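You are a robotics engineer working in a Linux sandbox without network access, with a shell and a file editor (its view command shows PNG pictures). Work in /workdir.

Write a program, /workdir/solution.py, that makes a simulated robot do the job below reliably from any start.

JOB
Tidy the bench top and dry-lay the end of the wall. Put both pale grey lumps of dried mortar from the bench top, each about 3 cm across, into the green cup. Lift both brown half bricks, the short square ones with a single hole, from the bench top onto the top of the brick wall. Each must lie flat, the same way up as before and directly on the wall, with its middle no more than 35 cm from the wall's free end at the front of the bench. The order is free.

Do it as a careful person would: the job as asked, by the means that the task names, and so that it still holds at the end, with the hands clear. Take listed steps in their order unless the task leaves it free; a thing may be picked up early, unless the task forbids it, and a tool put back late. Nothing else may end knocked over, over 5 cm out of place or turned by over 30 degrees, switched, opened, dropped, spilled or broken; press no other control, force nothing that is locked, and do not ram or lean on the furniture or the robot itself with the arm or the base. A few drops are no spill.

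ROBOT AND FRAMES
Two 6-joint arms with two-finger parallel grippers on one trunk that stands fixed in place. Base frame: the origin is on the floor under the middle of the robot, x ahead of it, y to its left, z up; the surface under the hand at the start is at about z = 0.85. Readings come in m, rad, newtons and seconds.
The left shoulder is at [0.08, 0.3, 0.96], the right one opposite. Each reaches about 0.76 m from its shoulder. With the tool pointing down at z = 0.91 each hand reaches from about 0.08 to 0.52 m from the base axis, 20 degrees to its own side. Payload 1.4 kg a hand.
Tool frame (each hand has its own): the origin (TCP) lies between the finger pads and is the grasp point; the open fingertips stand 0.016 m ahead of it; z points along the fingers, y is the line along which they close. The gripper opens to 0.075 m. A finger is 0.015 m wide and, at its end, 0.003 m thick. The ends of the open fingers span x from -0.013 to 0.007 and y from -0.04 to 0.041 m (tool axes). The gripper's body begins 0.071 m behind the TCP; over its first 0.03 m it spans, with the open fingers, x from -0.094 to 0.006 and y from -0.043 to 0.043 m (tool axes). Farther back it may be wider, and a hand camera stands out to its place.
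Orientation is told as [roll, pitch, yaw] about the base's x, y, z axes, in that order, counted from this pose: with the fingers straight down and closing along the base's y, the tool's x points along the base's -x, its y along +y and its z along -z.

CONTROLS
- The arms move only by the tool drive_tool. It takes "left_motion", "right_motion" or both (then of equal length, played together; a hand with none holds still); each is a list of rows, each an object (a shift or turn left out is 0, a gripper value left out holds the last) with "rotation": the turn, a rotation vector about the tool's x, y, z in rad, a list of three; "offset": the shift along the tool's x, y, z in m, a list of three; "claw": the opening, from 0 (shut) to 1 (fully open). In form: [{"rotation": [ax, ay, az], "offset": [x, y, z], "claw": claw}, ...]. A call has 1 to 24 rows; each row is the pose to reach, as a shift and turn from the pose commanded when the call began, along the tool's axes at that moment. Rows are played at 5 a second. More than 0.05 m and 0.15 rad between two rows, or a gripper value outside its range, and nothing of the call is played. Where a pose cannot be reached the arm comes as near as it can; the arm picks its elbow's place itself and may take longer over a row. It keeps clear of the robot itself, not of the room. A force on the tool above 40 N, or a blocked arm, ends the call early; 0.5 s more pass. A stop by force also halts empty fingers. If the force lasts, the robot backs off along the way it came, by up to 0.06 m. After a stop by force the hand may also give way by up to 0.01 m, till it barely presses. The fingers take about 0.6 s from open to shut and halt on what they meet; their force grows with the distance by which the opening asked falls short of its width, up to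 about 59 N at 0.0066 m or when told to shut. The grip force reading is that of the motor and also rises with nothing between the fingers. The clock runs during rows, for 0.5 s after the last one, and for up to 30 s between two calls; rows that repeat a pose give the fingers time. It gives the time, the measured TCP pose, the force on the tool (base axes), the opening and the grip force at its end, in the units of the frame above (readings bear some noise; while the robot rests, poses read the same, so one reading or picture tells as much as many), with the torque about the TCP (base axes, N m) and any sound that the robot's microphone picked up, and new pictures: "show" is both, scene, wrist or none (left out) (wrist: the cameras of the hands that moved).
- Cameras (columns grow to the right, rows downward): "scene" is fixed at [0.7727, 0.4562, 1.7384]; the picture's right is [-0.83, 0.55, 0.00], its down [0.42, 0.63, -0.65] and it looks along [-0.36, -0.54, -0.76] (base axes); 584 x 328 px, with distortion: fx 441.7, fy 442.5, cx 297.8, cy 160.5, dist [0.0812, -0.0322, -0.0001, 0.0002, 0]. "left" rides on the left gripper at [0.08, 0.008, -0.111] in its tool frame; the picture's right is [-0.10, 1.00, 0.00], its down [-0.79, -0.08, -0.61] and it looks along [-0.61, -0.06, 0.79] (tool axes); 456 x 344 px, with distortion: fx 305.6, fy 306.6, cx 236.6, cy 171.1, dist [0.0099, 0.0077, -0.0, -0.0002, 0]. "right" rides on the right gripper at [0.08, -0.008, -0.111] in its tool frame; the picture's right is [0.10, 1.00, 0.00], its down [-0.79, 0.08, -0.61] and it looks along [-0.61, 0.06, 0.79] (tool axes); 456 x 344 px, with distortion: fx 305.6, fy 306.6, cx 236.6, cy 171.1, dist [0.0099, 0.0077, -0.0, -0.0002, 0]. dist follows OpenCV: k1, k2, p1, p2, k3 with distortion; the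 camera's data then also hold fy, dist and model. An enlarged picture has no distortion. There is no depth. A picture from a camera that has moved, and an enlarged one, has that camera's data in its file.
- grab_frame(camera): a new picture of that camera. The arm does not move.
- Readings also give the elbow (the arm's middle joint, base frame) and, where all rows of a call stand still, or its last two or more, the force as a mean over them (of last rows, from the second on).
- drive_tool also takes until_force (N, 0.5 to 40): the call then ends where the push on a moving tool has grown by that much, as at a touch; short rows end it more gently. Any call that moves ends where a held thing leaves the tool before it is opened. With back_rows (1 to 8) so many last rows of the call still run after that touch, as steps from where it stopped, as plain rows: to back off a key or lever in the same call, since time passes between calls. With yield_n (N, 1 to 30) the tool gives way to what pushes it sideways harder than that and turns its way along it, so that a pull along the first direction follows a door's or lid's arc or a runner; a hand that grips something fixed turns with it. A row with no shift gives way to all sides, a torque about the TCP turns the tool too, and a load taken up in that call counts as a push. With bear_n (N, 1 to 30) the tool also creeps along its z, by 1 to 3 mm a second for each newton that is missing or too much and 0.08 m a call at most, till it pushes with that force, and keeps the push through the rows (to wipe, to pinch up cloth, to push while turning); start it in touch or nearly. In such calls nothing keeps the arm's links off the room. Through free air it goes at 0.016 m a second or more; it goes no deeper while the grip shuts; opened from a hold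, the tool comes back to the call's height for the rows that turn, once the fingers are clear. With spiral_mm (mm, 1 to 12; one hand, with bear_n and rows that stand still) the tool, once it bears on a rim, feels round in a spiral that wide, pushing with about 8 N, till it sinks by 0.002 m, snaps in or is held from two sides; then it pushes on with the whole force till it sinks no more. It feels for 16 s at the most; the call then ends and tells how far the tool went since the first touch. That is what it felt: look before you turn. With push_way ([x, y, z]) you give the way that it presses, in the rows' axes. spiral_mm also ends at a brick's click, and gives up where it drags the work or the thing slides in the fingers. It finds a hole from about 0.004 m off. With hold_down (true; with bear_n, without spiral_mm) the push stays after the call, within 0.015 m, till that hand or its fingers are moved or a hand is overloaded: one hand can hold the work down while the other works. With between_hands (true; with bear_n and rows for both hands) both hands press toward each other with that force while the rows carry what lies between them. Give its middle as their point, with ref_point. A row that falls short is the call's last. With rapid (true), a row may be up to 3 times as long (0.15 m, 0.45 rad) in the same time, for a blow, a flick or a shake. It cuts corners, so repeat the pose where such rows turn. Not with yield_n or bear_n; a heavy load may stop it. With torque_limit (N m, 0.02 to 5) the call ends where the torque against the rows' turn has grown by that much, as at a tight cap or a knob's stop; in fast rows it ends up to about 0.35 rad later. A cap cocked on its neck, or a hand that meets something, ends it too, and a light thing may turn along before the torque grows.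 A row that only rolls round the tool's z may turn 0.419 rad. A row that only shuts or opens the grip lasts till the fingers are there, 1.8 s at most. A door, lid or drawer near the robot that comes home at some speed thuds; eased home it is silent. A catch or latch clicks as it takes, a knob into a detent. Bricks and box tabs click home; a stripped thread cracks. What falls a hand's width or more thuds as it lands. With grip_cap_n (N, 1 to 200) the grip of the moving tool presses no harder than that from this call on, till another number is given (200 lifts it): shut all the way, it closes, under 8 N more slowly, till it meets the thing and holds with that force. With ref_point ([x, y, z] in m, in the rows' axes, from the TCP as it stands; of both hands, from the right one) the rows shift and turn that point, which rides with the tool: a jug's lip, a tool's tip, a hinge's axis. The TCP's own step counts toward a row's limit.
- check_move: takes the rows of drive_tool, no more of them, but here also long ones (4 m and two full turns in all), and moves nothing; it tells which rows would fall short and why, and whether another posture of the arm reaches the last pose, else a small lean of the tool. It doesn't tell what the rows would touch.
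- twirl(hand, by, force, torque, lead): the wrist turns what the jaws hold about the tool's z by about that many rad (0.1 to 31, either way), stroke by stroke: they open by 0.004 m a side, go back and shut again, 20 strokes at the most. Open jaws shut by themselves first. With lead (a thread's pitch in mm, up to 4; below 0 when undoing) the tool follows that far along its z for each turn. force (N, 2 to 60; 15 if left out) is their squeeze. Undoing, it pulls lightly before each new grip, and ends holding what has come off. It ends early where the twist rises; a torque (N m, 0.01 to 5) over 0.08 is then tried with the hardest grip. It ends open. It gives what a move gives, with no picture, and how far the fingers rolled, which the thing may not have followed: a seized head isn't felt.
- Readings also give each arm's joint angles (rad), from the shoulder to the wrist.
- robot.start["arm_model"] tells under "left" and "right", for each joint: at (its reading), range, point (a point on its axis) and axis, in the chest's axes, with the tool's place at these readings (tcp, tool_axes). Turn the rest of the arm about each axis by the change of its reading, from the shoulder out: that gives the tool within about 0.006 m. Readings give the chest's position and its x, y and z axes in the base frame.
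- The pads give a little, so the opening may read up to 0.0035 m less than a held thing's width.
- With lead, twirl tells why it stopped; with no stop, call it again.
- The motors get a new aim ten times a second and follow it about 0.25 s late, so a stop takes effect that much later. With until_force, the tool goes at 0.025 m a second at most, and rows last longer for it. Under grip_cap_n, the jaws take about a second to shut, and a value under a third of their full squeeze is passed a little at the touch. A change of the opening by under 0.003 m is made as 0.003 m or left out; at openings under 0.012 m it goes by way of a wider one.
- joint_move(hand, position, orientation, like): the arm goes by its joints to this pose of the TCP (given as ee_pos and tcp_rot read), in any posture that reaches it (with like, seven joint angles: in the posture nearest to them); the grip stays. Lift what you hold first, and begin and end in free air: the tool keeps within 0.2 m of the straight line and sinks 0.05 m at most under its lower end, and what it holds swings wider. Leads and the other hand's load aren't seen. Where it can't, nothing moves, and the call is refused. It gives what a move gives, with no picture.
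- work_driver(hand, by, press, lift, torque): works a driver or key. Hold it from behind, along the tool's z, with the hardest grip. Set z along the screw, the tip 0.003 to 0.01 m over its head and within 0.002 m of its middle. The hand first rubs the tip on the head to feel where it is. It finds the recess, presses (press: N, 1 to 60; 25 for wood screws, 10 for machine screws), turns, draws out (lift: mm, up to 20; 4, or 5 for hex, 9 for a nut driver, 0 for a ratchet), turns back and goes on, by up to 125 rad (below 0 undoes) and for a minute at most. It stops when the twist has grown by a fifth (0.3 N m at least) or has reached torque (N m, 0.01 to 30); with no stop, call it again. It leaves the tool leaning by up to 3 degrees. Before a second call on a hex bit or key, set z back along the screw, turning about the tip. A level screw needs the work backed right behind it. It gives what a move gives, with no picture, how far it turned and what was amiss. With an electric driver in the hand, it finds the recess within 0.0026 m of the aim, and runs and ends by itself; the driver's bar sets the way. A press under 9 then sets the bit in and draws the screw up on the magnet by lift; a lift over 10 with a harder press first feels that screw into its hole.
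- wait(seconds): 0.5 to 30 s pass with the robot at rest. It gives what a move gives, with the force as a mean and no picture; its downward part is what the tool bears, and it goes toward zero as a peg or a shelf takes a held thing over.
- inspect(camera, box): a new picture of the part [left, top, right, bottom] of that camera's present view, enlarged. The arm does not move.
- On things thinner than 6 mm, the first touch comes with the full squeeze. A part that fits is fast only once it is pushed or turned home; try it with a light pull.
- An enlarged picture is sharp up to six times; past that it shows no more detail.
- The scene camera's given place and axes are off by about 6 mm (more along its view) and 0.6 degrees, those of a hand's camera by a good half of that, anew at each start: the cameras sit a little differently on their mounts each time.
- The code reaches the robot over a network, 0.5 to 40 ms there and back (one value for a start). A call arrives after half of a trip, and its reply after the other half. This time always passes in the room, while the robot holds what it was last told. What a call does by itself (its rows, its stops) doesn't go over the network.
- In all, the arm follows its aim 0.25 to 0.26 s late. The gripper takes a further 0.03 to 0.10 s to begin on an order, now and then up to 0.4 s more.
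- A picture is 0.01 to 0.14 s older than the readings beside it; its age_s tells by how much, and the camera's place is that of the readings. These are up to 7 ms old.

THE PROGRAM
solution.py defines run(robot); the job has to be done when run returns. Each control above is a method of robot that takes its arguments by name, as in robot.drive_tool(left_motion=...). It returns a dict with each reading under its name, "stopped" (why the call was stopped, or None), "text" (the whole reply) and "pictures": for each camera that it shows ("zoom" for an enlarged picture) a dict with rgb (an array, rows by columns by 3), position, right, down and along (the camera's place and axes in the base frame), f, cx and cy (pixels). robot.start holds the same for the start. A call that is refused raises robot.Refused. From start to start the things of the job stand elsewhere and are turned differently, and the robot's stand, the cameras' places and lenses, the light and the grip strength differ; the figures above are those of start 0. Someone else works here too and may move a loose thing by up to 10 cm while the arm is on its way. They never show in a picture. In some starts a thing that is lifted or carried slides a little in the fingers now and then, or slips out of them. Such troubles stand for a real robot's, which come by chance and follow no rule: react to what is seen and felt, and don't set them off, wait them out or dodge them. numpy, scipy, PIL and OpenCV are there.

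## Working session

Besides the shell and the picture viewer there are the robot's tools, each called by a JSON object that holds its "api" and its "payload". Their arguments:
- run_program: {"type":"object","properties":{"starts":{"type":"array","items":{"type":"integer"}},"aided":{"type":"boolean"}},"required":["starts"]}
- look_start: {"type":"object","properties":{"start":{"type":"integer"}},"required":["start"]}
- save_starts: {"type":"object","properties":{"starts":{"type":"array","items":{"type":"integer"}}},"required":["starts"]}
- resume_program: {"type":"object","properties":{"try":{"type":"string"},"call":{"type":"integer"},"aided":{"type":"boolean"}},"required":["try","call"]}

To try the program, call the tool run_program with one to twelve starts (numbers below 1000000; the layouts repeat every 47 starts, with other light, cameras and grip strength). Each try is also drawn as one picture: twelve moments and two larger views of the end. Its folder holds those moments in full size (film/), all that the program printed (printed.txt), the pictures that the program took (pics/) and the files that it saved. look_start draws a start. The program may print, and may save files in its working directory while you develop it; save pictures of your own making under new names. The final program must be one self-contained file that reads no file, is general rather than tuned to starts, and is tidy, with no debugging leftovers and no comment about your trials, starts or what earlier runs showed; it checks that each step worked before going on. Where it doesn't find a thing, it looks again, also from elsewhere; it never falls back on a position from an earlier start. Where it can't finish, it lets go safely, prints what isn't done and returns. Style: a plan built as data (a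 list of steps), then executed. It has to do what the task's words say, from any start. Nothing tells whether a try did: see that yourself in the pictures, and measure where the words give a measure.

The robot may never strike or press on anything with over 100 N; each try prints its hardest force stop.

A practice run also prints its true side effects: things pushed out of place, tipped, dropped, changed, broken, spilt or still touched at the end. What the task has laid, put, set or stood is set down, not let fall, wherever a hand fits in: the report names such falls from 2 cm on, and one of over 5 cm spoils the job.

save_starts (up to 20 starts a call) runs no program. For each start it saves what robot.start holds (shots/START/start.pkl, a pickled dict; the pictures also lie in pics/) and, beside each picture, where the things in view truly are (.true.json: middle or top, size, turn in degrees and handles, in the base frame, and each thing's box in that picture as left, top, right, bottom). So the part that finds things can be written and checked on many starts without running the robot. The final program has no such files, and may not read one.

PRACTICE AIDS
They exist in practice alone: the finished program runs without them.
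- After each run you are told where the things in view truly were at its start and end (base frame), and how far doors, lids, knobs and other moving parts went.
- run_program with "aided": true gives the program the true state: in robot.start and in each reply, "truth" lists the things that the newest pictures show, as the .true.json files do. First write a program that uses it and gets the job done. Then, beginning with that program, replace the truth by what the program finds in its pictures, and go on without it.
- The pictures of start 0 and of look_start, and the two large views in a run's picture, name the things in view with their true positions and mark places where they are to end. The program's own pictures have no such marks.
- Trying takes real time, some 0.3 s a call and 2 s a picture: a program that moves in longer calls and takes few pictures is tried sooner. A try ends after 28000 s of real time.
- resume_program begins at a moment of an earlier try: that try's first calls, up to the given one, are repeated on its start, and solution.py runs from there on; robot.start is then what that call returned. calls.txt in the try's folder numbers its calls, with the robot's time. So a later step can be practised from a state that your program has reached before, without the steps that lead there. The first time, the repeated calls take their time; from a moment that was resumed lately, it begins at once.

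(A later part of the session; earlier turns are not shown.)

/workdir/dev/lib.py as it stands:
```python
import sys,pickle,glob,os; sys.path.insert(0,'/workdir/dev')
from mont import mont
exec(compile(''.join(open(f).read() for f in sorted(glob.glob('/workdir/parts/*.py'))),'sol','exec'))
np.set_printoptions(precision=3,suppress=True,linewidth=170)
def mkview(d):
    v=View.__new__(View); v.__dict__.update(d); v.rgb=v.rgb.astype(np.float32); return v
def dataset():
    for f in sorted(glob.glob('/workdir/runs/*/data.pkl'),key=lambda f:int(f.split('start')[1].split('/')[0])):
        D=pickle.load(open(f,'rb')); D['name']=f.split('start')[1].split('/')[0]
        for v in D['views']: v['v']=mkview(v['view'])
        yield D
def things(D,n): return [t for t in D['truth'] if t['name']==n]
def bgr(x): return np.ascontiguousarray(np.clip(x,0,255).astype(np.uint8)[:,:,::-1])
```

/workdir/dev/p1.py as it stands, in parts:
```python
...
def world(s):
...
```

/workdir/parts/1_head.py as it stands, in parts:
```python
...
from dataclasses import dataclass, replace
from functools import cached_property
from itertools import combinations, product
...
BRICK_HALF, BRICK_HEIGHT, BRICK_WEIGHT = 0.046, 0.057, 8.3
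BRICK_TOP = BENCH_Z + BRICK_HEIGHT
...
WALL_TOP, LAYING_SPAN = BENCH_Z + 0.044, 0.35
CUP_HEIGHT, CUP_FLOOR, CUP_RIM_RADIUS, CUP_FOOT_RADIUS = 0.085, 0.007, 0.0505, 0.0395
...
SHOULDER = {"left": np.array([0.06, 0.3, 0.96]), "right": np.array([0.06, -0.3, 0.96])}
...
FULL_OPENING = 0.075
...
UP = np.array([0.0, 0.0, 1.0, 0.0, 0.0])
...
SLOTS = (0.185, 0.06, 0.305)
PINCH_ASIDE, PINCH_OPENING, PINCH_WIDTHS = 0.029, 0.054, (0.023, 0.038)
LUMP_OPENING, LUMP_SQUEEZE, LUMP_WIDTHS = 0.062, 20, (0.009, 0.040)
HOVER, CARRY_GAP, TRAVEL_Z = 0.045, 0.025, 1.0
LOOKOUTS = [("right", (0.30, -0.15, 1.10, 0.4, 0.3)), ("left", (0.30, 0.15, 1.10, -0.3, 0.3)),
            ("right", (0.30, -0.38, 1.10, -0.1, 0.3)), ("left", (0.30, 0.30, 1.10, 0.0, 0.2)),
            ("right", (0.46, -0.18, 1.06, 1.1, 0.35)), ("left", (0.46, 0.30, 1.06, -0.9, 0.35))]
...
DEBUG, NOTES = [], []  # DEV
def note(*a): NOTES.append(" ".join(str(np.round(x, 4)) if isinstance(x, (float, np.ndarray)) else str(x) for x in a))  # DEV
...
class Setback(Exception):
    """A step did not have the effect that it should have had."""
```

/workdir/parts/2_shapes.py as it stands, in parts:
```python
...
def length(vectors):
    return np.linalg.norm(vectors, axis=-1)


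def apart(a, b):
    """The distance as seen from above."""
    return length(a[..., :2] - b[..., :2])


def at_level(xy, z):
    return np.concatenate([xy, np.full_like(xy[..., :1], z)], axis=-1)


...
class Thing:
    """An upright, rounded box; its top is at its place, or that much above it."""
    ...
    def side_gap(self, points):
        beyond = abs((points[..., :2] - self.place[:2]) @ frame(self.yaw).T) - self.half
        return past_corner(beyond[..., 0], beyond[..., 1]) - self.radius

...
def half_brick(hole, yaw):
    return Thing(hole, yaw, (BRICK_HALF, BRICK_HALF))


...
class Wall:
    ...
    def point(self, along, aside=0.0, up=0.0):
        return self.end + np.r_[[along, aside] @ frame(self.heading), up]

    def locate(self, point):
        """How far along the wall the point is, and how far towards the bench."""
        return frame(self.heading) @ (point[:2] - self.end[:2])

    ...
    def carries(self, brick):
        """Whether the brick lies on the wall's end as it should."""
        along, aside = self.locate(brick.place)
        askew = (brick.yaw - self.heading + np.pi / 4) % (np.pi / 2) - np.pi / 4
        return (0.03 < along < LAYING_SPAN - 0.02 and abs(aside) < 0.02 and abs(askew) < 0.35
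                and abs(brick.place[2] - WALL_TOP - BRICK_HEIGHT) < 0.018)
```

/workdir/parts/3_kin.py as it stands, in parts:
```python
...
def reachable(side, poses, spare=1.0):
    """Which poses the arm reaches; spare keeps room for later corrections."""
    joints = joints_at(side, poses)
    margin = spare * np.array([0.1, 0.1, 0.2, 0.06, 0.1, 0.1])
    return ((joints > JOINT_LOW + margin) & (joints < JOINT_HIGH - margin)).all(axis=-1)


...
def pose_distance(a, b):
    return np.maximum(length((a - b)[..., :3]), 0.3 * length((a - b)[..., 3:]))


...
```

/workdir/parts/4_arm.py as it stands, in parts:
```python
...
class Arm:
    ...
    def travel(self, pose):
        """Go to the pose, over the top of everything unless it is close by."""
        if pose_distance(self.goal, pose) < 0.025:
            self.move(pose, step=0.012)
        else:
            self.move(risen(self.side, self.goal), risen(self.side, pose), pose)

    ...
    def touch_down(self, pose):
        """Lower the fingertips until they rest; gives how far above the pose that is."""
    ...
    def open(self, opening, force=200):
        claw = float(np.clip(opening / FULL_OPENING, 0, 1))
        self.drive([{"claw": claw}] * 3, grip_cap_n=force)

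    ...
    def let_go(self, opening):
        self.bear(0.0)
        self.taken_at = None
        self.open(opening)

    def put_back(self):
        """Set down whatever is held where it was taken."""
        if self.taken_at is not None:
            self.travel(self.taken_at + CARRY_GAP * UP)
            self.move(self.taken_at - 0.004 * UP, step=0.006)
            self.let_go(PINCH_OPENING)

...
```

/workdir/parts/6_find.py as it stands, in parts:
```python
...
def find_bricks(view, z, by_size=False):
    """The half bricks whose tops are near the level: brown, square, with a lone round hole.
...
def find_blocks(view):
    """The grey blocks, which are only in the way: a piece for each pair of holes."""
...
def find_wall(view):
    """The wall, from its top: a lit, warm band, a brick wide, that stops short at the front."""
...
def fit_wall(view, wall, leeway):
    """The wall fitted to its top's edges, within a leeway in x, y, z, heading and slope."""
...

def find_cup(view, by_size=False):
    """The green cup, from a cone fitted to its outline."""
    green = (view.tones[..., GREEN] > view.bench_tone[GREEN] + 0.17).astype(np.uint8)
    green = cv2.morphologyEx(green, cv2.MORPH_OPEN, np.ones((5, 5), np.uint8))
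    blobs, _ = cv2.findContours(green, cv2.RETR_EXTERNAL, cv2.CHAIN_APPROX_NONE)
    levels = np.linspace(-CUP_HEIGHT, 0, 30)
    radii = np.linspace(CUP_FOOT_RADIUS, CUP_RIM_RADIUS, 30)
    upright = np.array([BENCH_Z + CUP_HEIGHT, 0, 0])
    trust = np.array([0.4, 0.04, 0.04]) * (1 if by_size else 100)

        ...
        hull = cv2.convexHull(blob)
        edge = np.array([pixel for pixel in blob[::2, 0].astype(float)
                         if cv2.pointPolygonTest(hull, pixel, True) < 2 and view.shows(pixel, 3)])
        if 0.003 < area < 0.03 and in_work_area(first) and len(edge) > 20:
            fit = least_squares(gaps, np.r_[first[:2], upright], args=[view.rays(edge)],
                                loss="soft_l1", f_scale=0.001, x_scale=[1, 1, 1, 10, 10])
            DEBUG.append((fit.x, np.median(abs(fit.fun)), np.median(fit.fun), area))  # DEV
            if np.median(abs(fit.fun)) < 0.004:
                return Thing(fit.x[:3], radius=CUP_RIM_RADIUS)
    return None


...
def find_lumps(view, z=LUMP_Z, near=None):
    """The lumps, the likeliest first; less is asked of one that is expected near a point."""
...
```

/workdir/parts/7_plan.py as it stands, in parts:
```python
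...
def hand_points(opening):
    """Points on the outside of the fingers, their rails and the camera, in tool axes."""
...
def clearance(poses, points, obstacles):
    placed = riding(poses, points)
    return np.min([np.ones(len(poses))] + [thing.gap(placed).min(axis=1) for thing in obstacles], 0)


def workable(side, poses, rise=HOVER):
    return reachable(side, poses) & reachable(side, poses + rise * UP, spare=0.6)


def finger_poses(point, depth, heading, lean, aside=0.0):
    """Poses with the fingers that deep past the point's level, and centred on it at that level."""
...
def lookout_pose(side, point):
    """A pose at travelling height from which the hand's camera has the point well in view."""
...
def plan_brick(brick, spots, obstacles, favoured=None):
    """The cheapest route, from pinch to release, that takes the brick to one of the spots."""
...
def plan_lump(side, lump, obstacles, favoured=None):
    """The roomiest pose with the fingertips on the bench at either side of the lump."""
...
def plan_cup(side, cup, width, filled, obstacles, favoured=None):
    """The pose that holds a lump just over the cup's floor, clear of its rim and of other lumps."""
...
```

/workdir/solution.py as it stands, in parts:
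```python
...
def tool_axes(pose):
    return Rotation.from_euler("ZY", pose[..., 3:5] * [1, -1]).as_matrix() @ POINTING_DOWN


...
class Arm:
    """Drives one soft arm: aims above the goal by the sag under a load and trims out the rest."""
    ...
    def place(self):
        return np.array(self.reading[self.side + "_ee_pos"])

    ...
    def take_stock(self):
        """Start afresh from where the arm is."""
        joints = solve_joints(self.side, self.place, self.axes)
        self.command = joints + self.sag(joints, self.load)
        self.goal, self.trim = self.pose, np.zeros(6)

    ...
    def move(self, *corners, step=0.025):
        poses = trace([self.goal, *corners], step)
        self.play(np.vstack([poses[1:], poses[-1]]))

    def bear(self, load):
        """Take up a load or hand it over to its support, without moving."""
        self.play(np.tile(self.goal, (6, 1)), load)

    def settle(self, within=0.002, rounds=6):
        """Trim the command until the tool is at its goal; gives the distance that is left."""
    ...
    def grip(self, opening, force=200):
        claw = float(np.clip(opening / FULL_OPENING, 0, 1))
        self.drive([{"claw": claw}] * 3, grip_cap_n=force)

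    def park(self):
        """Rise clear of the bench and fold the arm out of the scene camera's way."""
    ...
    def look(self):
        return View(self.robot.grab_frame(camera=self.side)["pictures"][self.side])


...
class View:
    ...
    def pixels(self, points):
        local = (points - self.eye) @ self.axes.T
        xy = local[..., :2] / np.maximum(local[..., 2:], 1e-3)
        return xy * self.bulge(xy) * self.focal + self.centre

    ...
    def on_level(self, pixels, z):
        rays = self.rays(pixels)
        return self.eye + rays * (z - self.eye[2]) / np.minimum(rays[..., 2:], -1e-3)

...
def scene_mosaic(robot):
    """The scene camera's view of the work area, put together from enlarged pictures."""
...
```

```bash
cd /workdir && cat > dev/p2.py <<'EOF'
__name__='x'
exec(open('/workdir/dev/p1.py').read())
for s in (5,8,13,17,26):
    W,B,L,C,K=world(s); b=max(B,key=lambda b:apart(b.place,SHOULDER['right']))
    print('==',s,W,b.place,np.degrees(b.yaw)%90,'dist',apart(b.place,SHOULDER['right']),'distL',apart(b.place,SHOULDER['left']),[(k.place,np.degrees(k.yaw)) for k in K[:2]])
    lean=np.linspace(0.15,1.2,22); depth=0.02-0.022*np.clip(lean-0.78,0,None)
    for turn in np.arange(-1,2)*np.pi/2:
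        for aside in (-0.029,0.029):
            P=finger_poses(b.place,depth,b.yaw%(np.pi/2)+turn,lean,aside)
            if reachable('right',P,0).any(): print('take',round(np.degrees(P[0,3])),aside,'work',np.degrees(lean[workable('right',P)]).round(),'bare',np.degrees(lean[reachable('right',P,0)]).round()[:1],'room',clearance(P,hand_points(.054),L+C+K)[workable('right',P)])
    for a in SLOTS:
        P=finger_poses(W.point(a,0,.057),depth,0,lean,0.029); print('give',a,np.degrees(lean[workable('right',P)]).round())
EOF
python3 dev/p2.py
```

```text
== 5 Wall(end=array([ 0.36 , -0.391,  0.894]), heading=0.0) [ 0.654 -0.03   0.907] 0.0 dist 0.652484482574107 distL 0.679511589305142 [(array([0.769, 0.335, 0.924]), np.float64(-88.0)), (array([0.769, 0.08 , 0.907]), np.float64(-87.0))]
take 0 -0.029 work [52. 54. 57. 60. 63. 66. 69.] bare [46.] room [0.036 0.033 0.031 0.031 0.03  0.029 0.029]
take 0 0.029 work [57. 60. 63. 66. 69.] bare [54.] room [ 0.006  0.003  0.002 -0.    -0.002]
give 0.185 [20. 23. 26. 29. 32. 34. 37. 40. 43. 46. 49. 52. 54. 57. 60. 63. 66. 69.]
give 0.06 [ 9. 11. 14. 17. 20. 23. 26. 29. 32. 34. 37. 40. 43. 46. 49. 52. 54. 57. 60. 63. 66. 69.]
give 0.305 [46. 49. 52. 54. 57. 60. 63. 66. 69.]
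== 8 Wall(end=array([ 0.46 , -0.391,  0.894]), heading=0.0) [ 0.708 -0.101  0.907] 59.0 dist 0.6778679812470861 distL 0.7620400251955273 [(array([0.743, 0.335, 0.924]), np.float64(-88.0)), (array([0.743, 0.08 , 0.907]), np.float64(-87.0))]
take -31 -0.029 work [69.] bare [63.] room [0.006]
take 59 0.029 work [63. 66. 69.] bare [60.] room [0.053 0.052 0.052]
give 0.185 [40. 43. 46. 49. 52. 54. 57. 60. 63. 66. 69.]
give 0.06 [14. 17. 20. 23. 26. 29. 32. 34. 37. 40. 43. 46. 49. 52. 54. 57. 60. 63. 66. 69.]
give 0.305 [69.]
== 13 Wall(end=array([ 0.46 , -0.391,  0.894]), heading=0.0) [ 0.6   -0.03   0.907] 0.0 dist 0.6037383539249432 distL 0.6328506932918696 [(array([0.715, 0.335, 0.924]), np.float64(-88.0)), (array([0.715, 0.08 , 0.907]), np.float64(-87.0))]
take 0 -0.029 work [37. 40. 43. 46. 49. 52. 54. 57. 60. 63. 66. 69.] bare [34.] room [0.062 0.062 0.061 0.056 0.052 0.049 0.046 0.043 0.038 0.034 0.03  0.026]
take 0 0.029 work [46. 49. 52. 54. 57. 60. 63. 66. 69.] bare [40.] room [0.04  0.041 0.041 0.042 0.043 0.04  0.036 0.033 0.029]
take 90 0.029 work [60. 63. 66. 69.] bare [52.] room [0.035 0.035 0.036 0.036]
give 0.185 [40. 43. 46. 49. 52. 54. 57. 60. 63. 66. 69.]
give 0.06 [14. 17. 20. 23. 26. 29. 32. 34. 37. 40. 43. 46. 49. 52. 54. 57. 60. 63. 66. 69.]
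give 0.305 [69.]
== 17 Wall(end=array([ 0.41 , -0.441,  0.894]), heading=0.0) [ 0.651 -0.131  0.907] 3.0 dist 0.6146885390179322 distL 0.7314656519618675 [(array([0.656, 0.285, 0.924]), np.float64(-88.0)), (array([0.656, 0.03 , 0.907]), np.float64(-87.0))]
take 3 -0.029 work [40. 43. 46. 49. 52. 54. 57. 60. 63. 66. 69.] bare [37.] room [0.053 0.053 0.052 0.052 0.052 0.052 0.051 0.051 0.051 0.05  0.05 ]
take 3 0.029 work [43. 46. 49. 52. 54. 57. 60. 63. 66. 69.] bare [40.] room [-0.001 -0.001 -0.001 -0.001 -0.001 -0.001 -0.001 -0.001 -0.001 -0.001]
give 0.185 [32. 34. 37. 40. 43. 46. 49. 52. 54. 57. 60. 63. 66. 69.]
give 0.06 [ 9. 11. 14. 17. 20. 23. 26. 29. 32. 34. 37. 40. 43. 46. 49. 52. 54. 57. 60. 63. 66. 69.]
give 0.305 [57. 60. 63. 66. 69.]
== 26 Wall(end=array([ 0.46 , -0.391,  0.894]), heading=0.0) [0.613 0.022 0.907] 85.0 dist 0.6399164007899781 distL 0.6189450702606815 [(array([0.733, 0.335, 0.924]), np.float64(-88.0))]
take -5 -0.029 work [49. 52. 54. 57. 60. 63. 66. 69.] bare [46.] room [0.025 0.019 0.014 0.01  0.009 0.009 0.009 0.01 ]
take -5 0.029 work [60. 63. 66. 69.] bare [57.] room [0.015 0.015 0.016 0.016]
take 85 0.029 work [63. 66. 69.] bare [57.] room [0.07  0.069 0.069]
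give 0.185 [40. 43. 46. 49. 52. 54. 57. 60. 63. 66. 69.]
give 0.06 [14. 17. 20. 23. 26. 29. 32. 34. 37. 40. 43. 46. 49. 52. 54. 57. 60. 63. 66. 69.]
give 0.305 [69.]
```

```bash
cd /workdir && cat > parts/8_job.py <<'EOF'
# ---------------------------------------------------------------- the job

class Job:
    """What is known of the bench, and the actions that the plan is made of.

    Things are mapped as the right hand finds the wall. A hand's own view of a thing
    differs a little from the map, and the things round it are taken to differ alike.
    """

    def __init__(self, robot):
        self.robot = robot
        self.arms = {side: Arm(robot, side) for side in SHOULDER}
        self.wall, self.rough_wall, self.scene_error = None, None, np.zeros(3)
        self.seen = {"bricks": [], "lumps": [], "cups": [], "blocks": []}
        self.laid, self.binned, self.failures = [], [], []

    # Looking.

    def views(self):
        """The scene camera's view with the arms out of it, then views from the hands."""
        for arm in self.arms.values():
            arm.park()
        yield scene_mosaic(self.robot), self.scene_error
        for side, pose in LOOKOUTS:
            arm = self.arms[side]
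            arm.open(FULL_OPENING)
            arm.travel(np.array(pose))
            view = arm.look()
            arm.park()
            yield view, np.zeros(3)

    def survey(self, *wanted):
        """Map the bench afresh, from as many views as it takes to see the wanted things."""
        self.seen = {kind: [] for kind in self.seen}
        for view, error in self.views():
            for kind, things in self.things_in(view, error).items():
                self.seen[kind] += [thing for thing in things if all(
                    apart(thing.place, known.place) > 0.03 for known in self.seen[kind])]
            note("survey", {k: [t.place.round(3).tolist() for t in v] for k, v in self.seen.items()})  # DEV
            if all(self.candidates(kind, most_failures=1) for kind in wanted):
                return
        for kind in wanted:
            if not self.candidates(kind):
                raise Setback(f"no view shows any {kind} that could be tried")

    def things_in(self, view, error):
        def mapped(things, nearest, farthest):
            moved = [thing.moved(-error) for thing in things]
            return [thing for thing in moved if nearest < self.wall.locate(thing.place)[1] < farthest]

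        cups = find_cups(view)
        lumps = [lump for lump in find_lumps(view) if not any(
            cup.side_gap(view.on_level(view.pixels(lump.place), cup.place[2])) < -0.002 for cup in cups)]
        strays = [brick for brick in mapped(find_bricks(view, WALL_TOP + BRICK_HEIGHT), -0.06, 0.06)
                  if all(apart(brick.place, laid.place) > 0.06 for laid in self.laid)]
        return {"bricks": mapped(find_bricks(view, BRICK_TOP), 0.06, 1) or strays,
                "lumps": mapped(lumps, 0.1, 1), "cups": mapped(cups, 0.1, 1),
                "blocks": mapped(find_blocks(view), 0.12, 1)}

    def failures_at(self, thing):
        return sum(apart(thing.place, place) < 0.008 for place in self.failures)

    def candidates(self, kind, most_failures=3):
        """The things of a kind that have been tried least often where they now lie."""
        fewest = min([most_failures, *map(self.failures_at, self.seen[kind])])
        return [thing for thing in self.seen[kind] if self.failures_at(thing) == fewest]

    def obstacles(self, mapped, found=None):
        """All that stands round a mapped thing, for a hand that has found it a little way off."""
        shift = np.clip((found or mapped).place - mapped.place, -0.025, 0.025)
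        loose = [thing.moved(shift) for things in self.seen.values() for thing in things
                 if thing is not mapped]
        return loose + self.laid + self.wall.obstacles()

    def home_in(self, arm, mapped, spot, plan, hover=HOVER):
        """Look, plan and come nearer until the hand hovers over the start of its route."""
        in_doubt = not self.failures_at(mapped)
        self.failures.append(mapped.place)
        arm.travel(lookout_pose(arm.side, mapped.place))
        thing, favoured = mapped, None
        for tolerance in (0.05, 0.028, 0.028, 0.028, 0.028, 0.028):
            thing = spot(arm.look(), thing)
            note("spotted", thing.place, thing.yaw, "mapped", mapped.place)  # DEV
            if in_doubt and apart(thing.place, mapped.place) > tolerance and arm.taken_at is None:
                raise Setback("it is no longer where it was mapped")
            cost, route = plan(thing, self.obstacles(mapped, thing), favoured)
            if cost == np.inf:
                raise Setback("there is no room or reach for the hand")
            if pose_distance(arm.goal, route[0] + hover * UP) < 0.008:
                return thing, route
            favoured = route[0]
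            arm.travel(favoured + hover * UP)
            arm.settle(0.004, rounds=3)
        raise Setback("the looks at it do not agree")

    # The wall and the half bricks.

    def gauge_wall(self):
        """Find the wall, then measure its end from close by with the hand that lays the bricks."""
        arm = self.arms["right"]
        for count, (view, _) in enumerate(self.views()):
            rough = find_wall(view)
            if rough is not None:
                arm.travel(np.r_[rough.point(-0.02, up=0.07), rough.heading, 0.3])
                self.wall = fit_wall(arm.look(), rough, [0.05, 0.05, 0.03, 0.12, 0.12])
                arm.park()
            if self.wall is not None:
                if count == 0:
                    self.scene_error = at_level((rough.end - self.wall.end)[:2], 0)
                    self.wall = replace(self.wall, heading=rough.heading)
                return
        raise Setback("no view shows the wall's end")

    def plan_laying(self, brick, obstacles, favoured=None):
        slots = [half_brick(self.wall.point(along, up=BRICK_HEIGHT), self.wall.heading) for along in SLOTS]
        free = [slot for slot in slots if all(apart(slot.place, laid.place) > 0.105 for laid in self.laid)]
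        return plan_brick(brick, free, obstacles, favoured)

    def lay_brick(self):
        self.survey("bricks")
        arm = self.arms["right"]
        costs = {brick: self.plan_laying(brick, self.obstacles(brick)).cost
                 for brick in self.candidates("bricks")}
        mapped = min(costs, key=costs.get)
        arm.open(PINCH_OPENING)
        brick, route = self.home_in(arm, mapped, spot_brick, self.plan_laying)
        if not self.wall.carries(brick):
            brick = self.carry_brick(arm, brick, route)
        if not self.wall.carries(brick):
            raise Setback("the half brick does not lie squarely on the wall")
        self.laid.append(brick)

    def carry_brick(self, arm, brick, route):
        """Pinch the brick, take it along the route and let go; gives it as it is then seen."""
        take, give = route[0], route[-1]
        arm.move(take + 0.027 * UP, step=0.008)
        arm.settle(0.0015)
        arm.move(take, step=0.006)
        if arm.settle(0.002, rounds=4) > 0.009:
            raise Setback("the finger did not go into the hole")
        arm.take(PINCH_WIDTHS)
        arm.bear(BRICK_WEIGHT)
        arm.move(route[1], step=0.006)
        arm.settle(0.006, rounds=3)
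        arm.move(*route[2:-1], step=0.02)
        arm.settle(0.003, rounds=4)
        arm.move(give - 0.006 * UP, step=0.005)
        arm.bear(0.0)
        if abs(arm.place[2] - give[2]) > 0.02:
            arm.bear(BRICK_WEIGHT)
            raise Setback("the half brick did not come to rest at the wall's height")
        arm.let_go(PINCH_OPENING)
        arm.move(give + HOVER * UP, step=0.006)
        hole = give[:3] + tool_axes(give) @ ((brick.place - take[:3]) @ tool_axes(take))
        return spot_brick(arm.look(), replace(brick, place=hole))

    # The lumps and the cup.

    def bin_lump(self):
        self.survey("lumps", "cups")
        cup = self.seen["cups"][0]
        costs = {(lump, side): plan_lump(side, lump, self.obstacles(lump)).cost
                 + min(plan_cup(side, cup, 0.026, [], self.obstacles(cup)).cost, 3)
                 for lump in self.candidates("lumps")[:2] for side in self.arms}
        lump, side = min(costs, key=costs.get)
        self.take_lump(self.arms[side], lump)
        self.seen["lumps"].remove(lump)
        self.set_into_cup(self.arms[side], cup)

    def take_lump(self, arm, mapped):
        """Feel for the bench at either side of the lump, centre the fingers on it and grip."""
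        arm.open(LUMP_OPENING)
        lump, (pose,) = self.home_in(arm, mapped, spot_lump, partial(plan_lump, arm.side))
        rise = arm.touch_down(pose)
        note("touch", rise)  # DEV
        lump, pose = lump.moved(rise * UP[:3]), pose + (rise + 0.002) * UP
        for _ in range(4):
            expected, lump = lump, spot_lump(arm.look(), lump)
            pose = pose + np.r_[lump.place - expected.place, 0, 0]
            note("close", lump.place, (pose[:3] - arm.place) * 1000)  # DEV
            if length(pose[:3] - arm.place) < 0.0035:
                break
            if apart(pose, arm.place) > 0.02:
                raise Setback("the lump is not between the fingers")
            arm.move(arm.pose + 0.015 * UP, pose + 0.015 * UP, pose, step=0.008)
            arm.settle(0.0015)
        arm.take(LUMP_WIDTHS, LUMP_SQUEEZE)
        arm.move(pose + HOVER * UP, step=0.01)

    def set_into_cup(self, arm, mapped):
        def plan(cup, obstacles, favoured):
            return plan_cup(arm.side, cup, arm.opening, self.binned, obstacles, favoured)

        hover = CUP_HEIGHT + 0.01
        cup, (pose,) = self.home_in(arm, mapped, spot_cup, plan, hover)
        self.failures.pop()
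        arm.move(pose + 0.03 * UP, step=0.01)
        arm.settle()
        arm.move(pose, step=0.006)
        if arm.settle(0.003, rounds=2) > 0.025:
            raise Setback("the hand did not get down into the cup")
        arm.let_go(arm.opening + 0.012)
        arm.move(pose + hover * UP, step=0.008)
        if apart(spot_cup(arm.look(), cup).place, pose) > CUP_FOOT_RADIUS:
            raise Setback("the cup is not where the lump was set down")
        arm.open(0.0, LUMP_SQUEEZE)
        if arm.opening > LUMP_WIDTHS[0]:
            raise Setback("the lump has stayed between the fingers")
        self.binned.append(pose[:3] - cup.place)

    def let_go_safely(self):
        for arm in self.arms.values():
            for _ in range(3):
                try:
                    arm.put_back()
                    arm.park()
                    break
                except (Setback, self.robot.Refused) as trouble:
                    print(f"While clearing the {arm.side} hand: {trouble}")
                    arm.take_stock()


Step = namedtuple("Step", "aim action is_done")
PLAN = [
    Step("gauge the wall's end", Job.gauge_wall, lambda job: job.wall is not None),
    Step("lay the first half brick on the wall", Job.lay_brick, lambda job: len(job.laid) >= 1),
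    Step("lay the second half brick on the wall", Job.lay_brick, lambda job: len(job.laid) >= 2),
    Step("put the first lump into the cup", Job.bin_lump, lambda job: len(job.binned) >= 1),
    Step("put the second lump into the cup", Job.bin_lump, lambda job: len(job.binned) >= 2),
]


def run(robot):
    job = Job(robot)
    for step in PLAN:
        for _ in range(2):
            if step.is_done(job):
                break
            try:
                note("=====", step.aim)  # DEV
                step.action(job)
            except (Setback, robot.Refused) as trouble:
                print(f"Could not yet {step.aim}: {trouble}")
                note("!!!!!", trouble)  # DEV
            job.let_go_safely()
    left = [step.aim for step in PLAN if not step.is_done(job)]
    print("Not done: " + "; ".join(left) if left else "The job is done.")
EOF
python3 - <<'EOF'
p='/workdir/parts/6_find.py'; s=open(p).read()
s=s.replace('def find_cup(view','def find_cups(view').replace('''                return Thing(fit.x[:3], radius=CUP_RIM_RADIUS)
    return None''','''                return [Thing(fit.x[:3], radius=CUP_RIM_RADIUS)]
    return []''').replace('"""The green cup, from a cone fitted to its outline."""','"""The green cup, if it is in view, from a cone fitted to its outline."""')
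s=s.rstrip()+'''


def nearest(things, expected, name):
    close = [thing for thing in things if apart(thing.place, expected.place) < 0.13]
    if not close:
        raise Setback(f"the hand's camera does not show the {name}")
    return min(close, key=lambda thing: apart(thing.place, expected.place))


def spot_brick(view, expected):
    """The half brick in a hand's view, measured again at the level that its size first gave."""
    first = [brick for rise in (-0.015, 0, 0.015)
             for brick in find_bricks(view, expected.place[2] + rise, by_size=True)
             if abs(brick.place[2] - expected.place[2]) < 0.035]
    first = nearest(first, expected, "half brick")
    return min(find_bricks(view, first.place[2], by_size=True) + [first],
               key=lambda brick: apart(brick.place, first.place) > 0.02)


def spot_lump(view, expected):
    return nearest(find_lumps(view, expected.place[2], expected.place), expected, "lump")


def spot_cup(view, expected):
    return nearest(find_cups(view, by_size=True), expected, "cup")


'''
open(p,'w').write(s)
p='/workdir/parts/1_head.py'; s=open(p).read()
s=s.replace('import cached_property','import cached_property, partial')
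open(p,'w').write(s)
p='/workdir/parts/2_shapes.py'; s=open(p).read()
s=s.replace('brick.place[2] - WALL_TOP - BRICK_HEIGHT','brick.place[2] - self.end[2] - BRICK_HEIGHT')
open(p,'w').write(s)
EOF
cat > dev/wrap.py <<'EOF'


_run = run  # DEV
def run(robot):  # DEV
    np.set_printoptions(suppress=True, linewidth=200)  # DEV
    try:  # DEV
        _run(robot)  # DEV
    finally:  # DEV
        open("notes.txt", "w").write("\n".join(NOTES))  # DEV
EOF
cat > dev/build.sh <<'EOF'
#!/bin/bash
cd /workdir
if [ "$1" = final ]; then cat parts/*.py | grep -v '# DEV$' > solution.py; else cat parts/*.py dev/wrap.py $@ > solution.py; fi
python3 -c "import ast;ast.parse(open('/workdir/solution.py').read())" && wc -l solution.py
EOF
chmod +x dev/build.sh; dev/build.sh
```

```text
1146 solution.py
```

{"api": "run_program", "payload": {"starts": [1], "aided": true}}

```text
start 1: the program ran to its end; ended at 280 s after 192 calls; force stops 0; side effects: mixing cup was pushed out of place; mixing cup is still touched; picture: runs/011_start1/film.png
truly, at the start (base frame, m): mortar dropping middle [0.332, 0.078, 0.86], turned 121.0 degrees; mixing cup middle [0.42, 0.222, 0.893], turned 170.0 degrees; mortar dropping middle [0.444, 0.038, 0.858], turned 65.0 degrees; half brick middle [0.46, -0.254, 0.878], turned -74.0 degrees; brick wall top top [0.5, -0.441, 0.894], turned -90.0 degrees; half brick middle [0.421, -0.085, 0.878], turned -90.0 degrees; mortared block middle [0.625, 0.285, 0.887], turned -88.0 degrees; face brick middle [0.625, 0.54, 0.878], turned -94.0 degrees; concrete block middle [0.625, 0.03, 0.878], turned -87.0 degrees; brick trowel middle [0.836, 0.066, 0.883], turned -22.0 degrees
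truly, at the end (base frame, m): mixing cup middle [0.175, 0.465, 1.0], turned -136.0 degrees; mortar dropping middle [0.464, 0.025, 0.858], turned -7.0 degrees; half brick middle [0.494, -0.441, 0.922], turned -88.0 degrees; half brick middle [0.367, -0.098, 0.878], turned -87.0 degrees
Could not yet lay the second half brick on the wall: the hand's camera does not show the half brick
Could not yet lay the second half brick on the wall: the right arm was stopped: stopped in row 8 (right hand): the held thing left the tool; the commanded pose is now the measured one
Could not yet put the first lump into the cup: the left arm was stopped: stopped in row 1 (left hand): the held thing left the tool; the commanded pose is now the measured one
Could not yet put the first lump into the cup: the fingers closed to 0 mm, which is no proper hold
Could not yet put the second lump into the cup: the hand's camera does not show the cup
Could not yet put the second lump into the cup: no view shows any cups that could be tried
Not done: lay the second half brick on the wall; put the first lump into the cup; put the second lump into the cup
```

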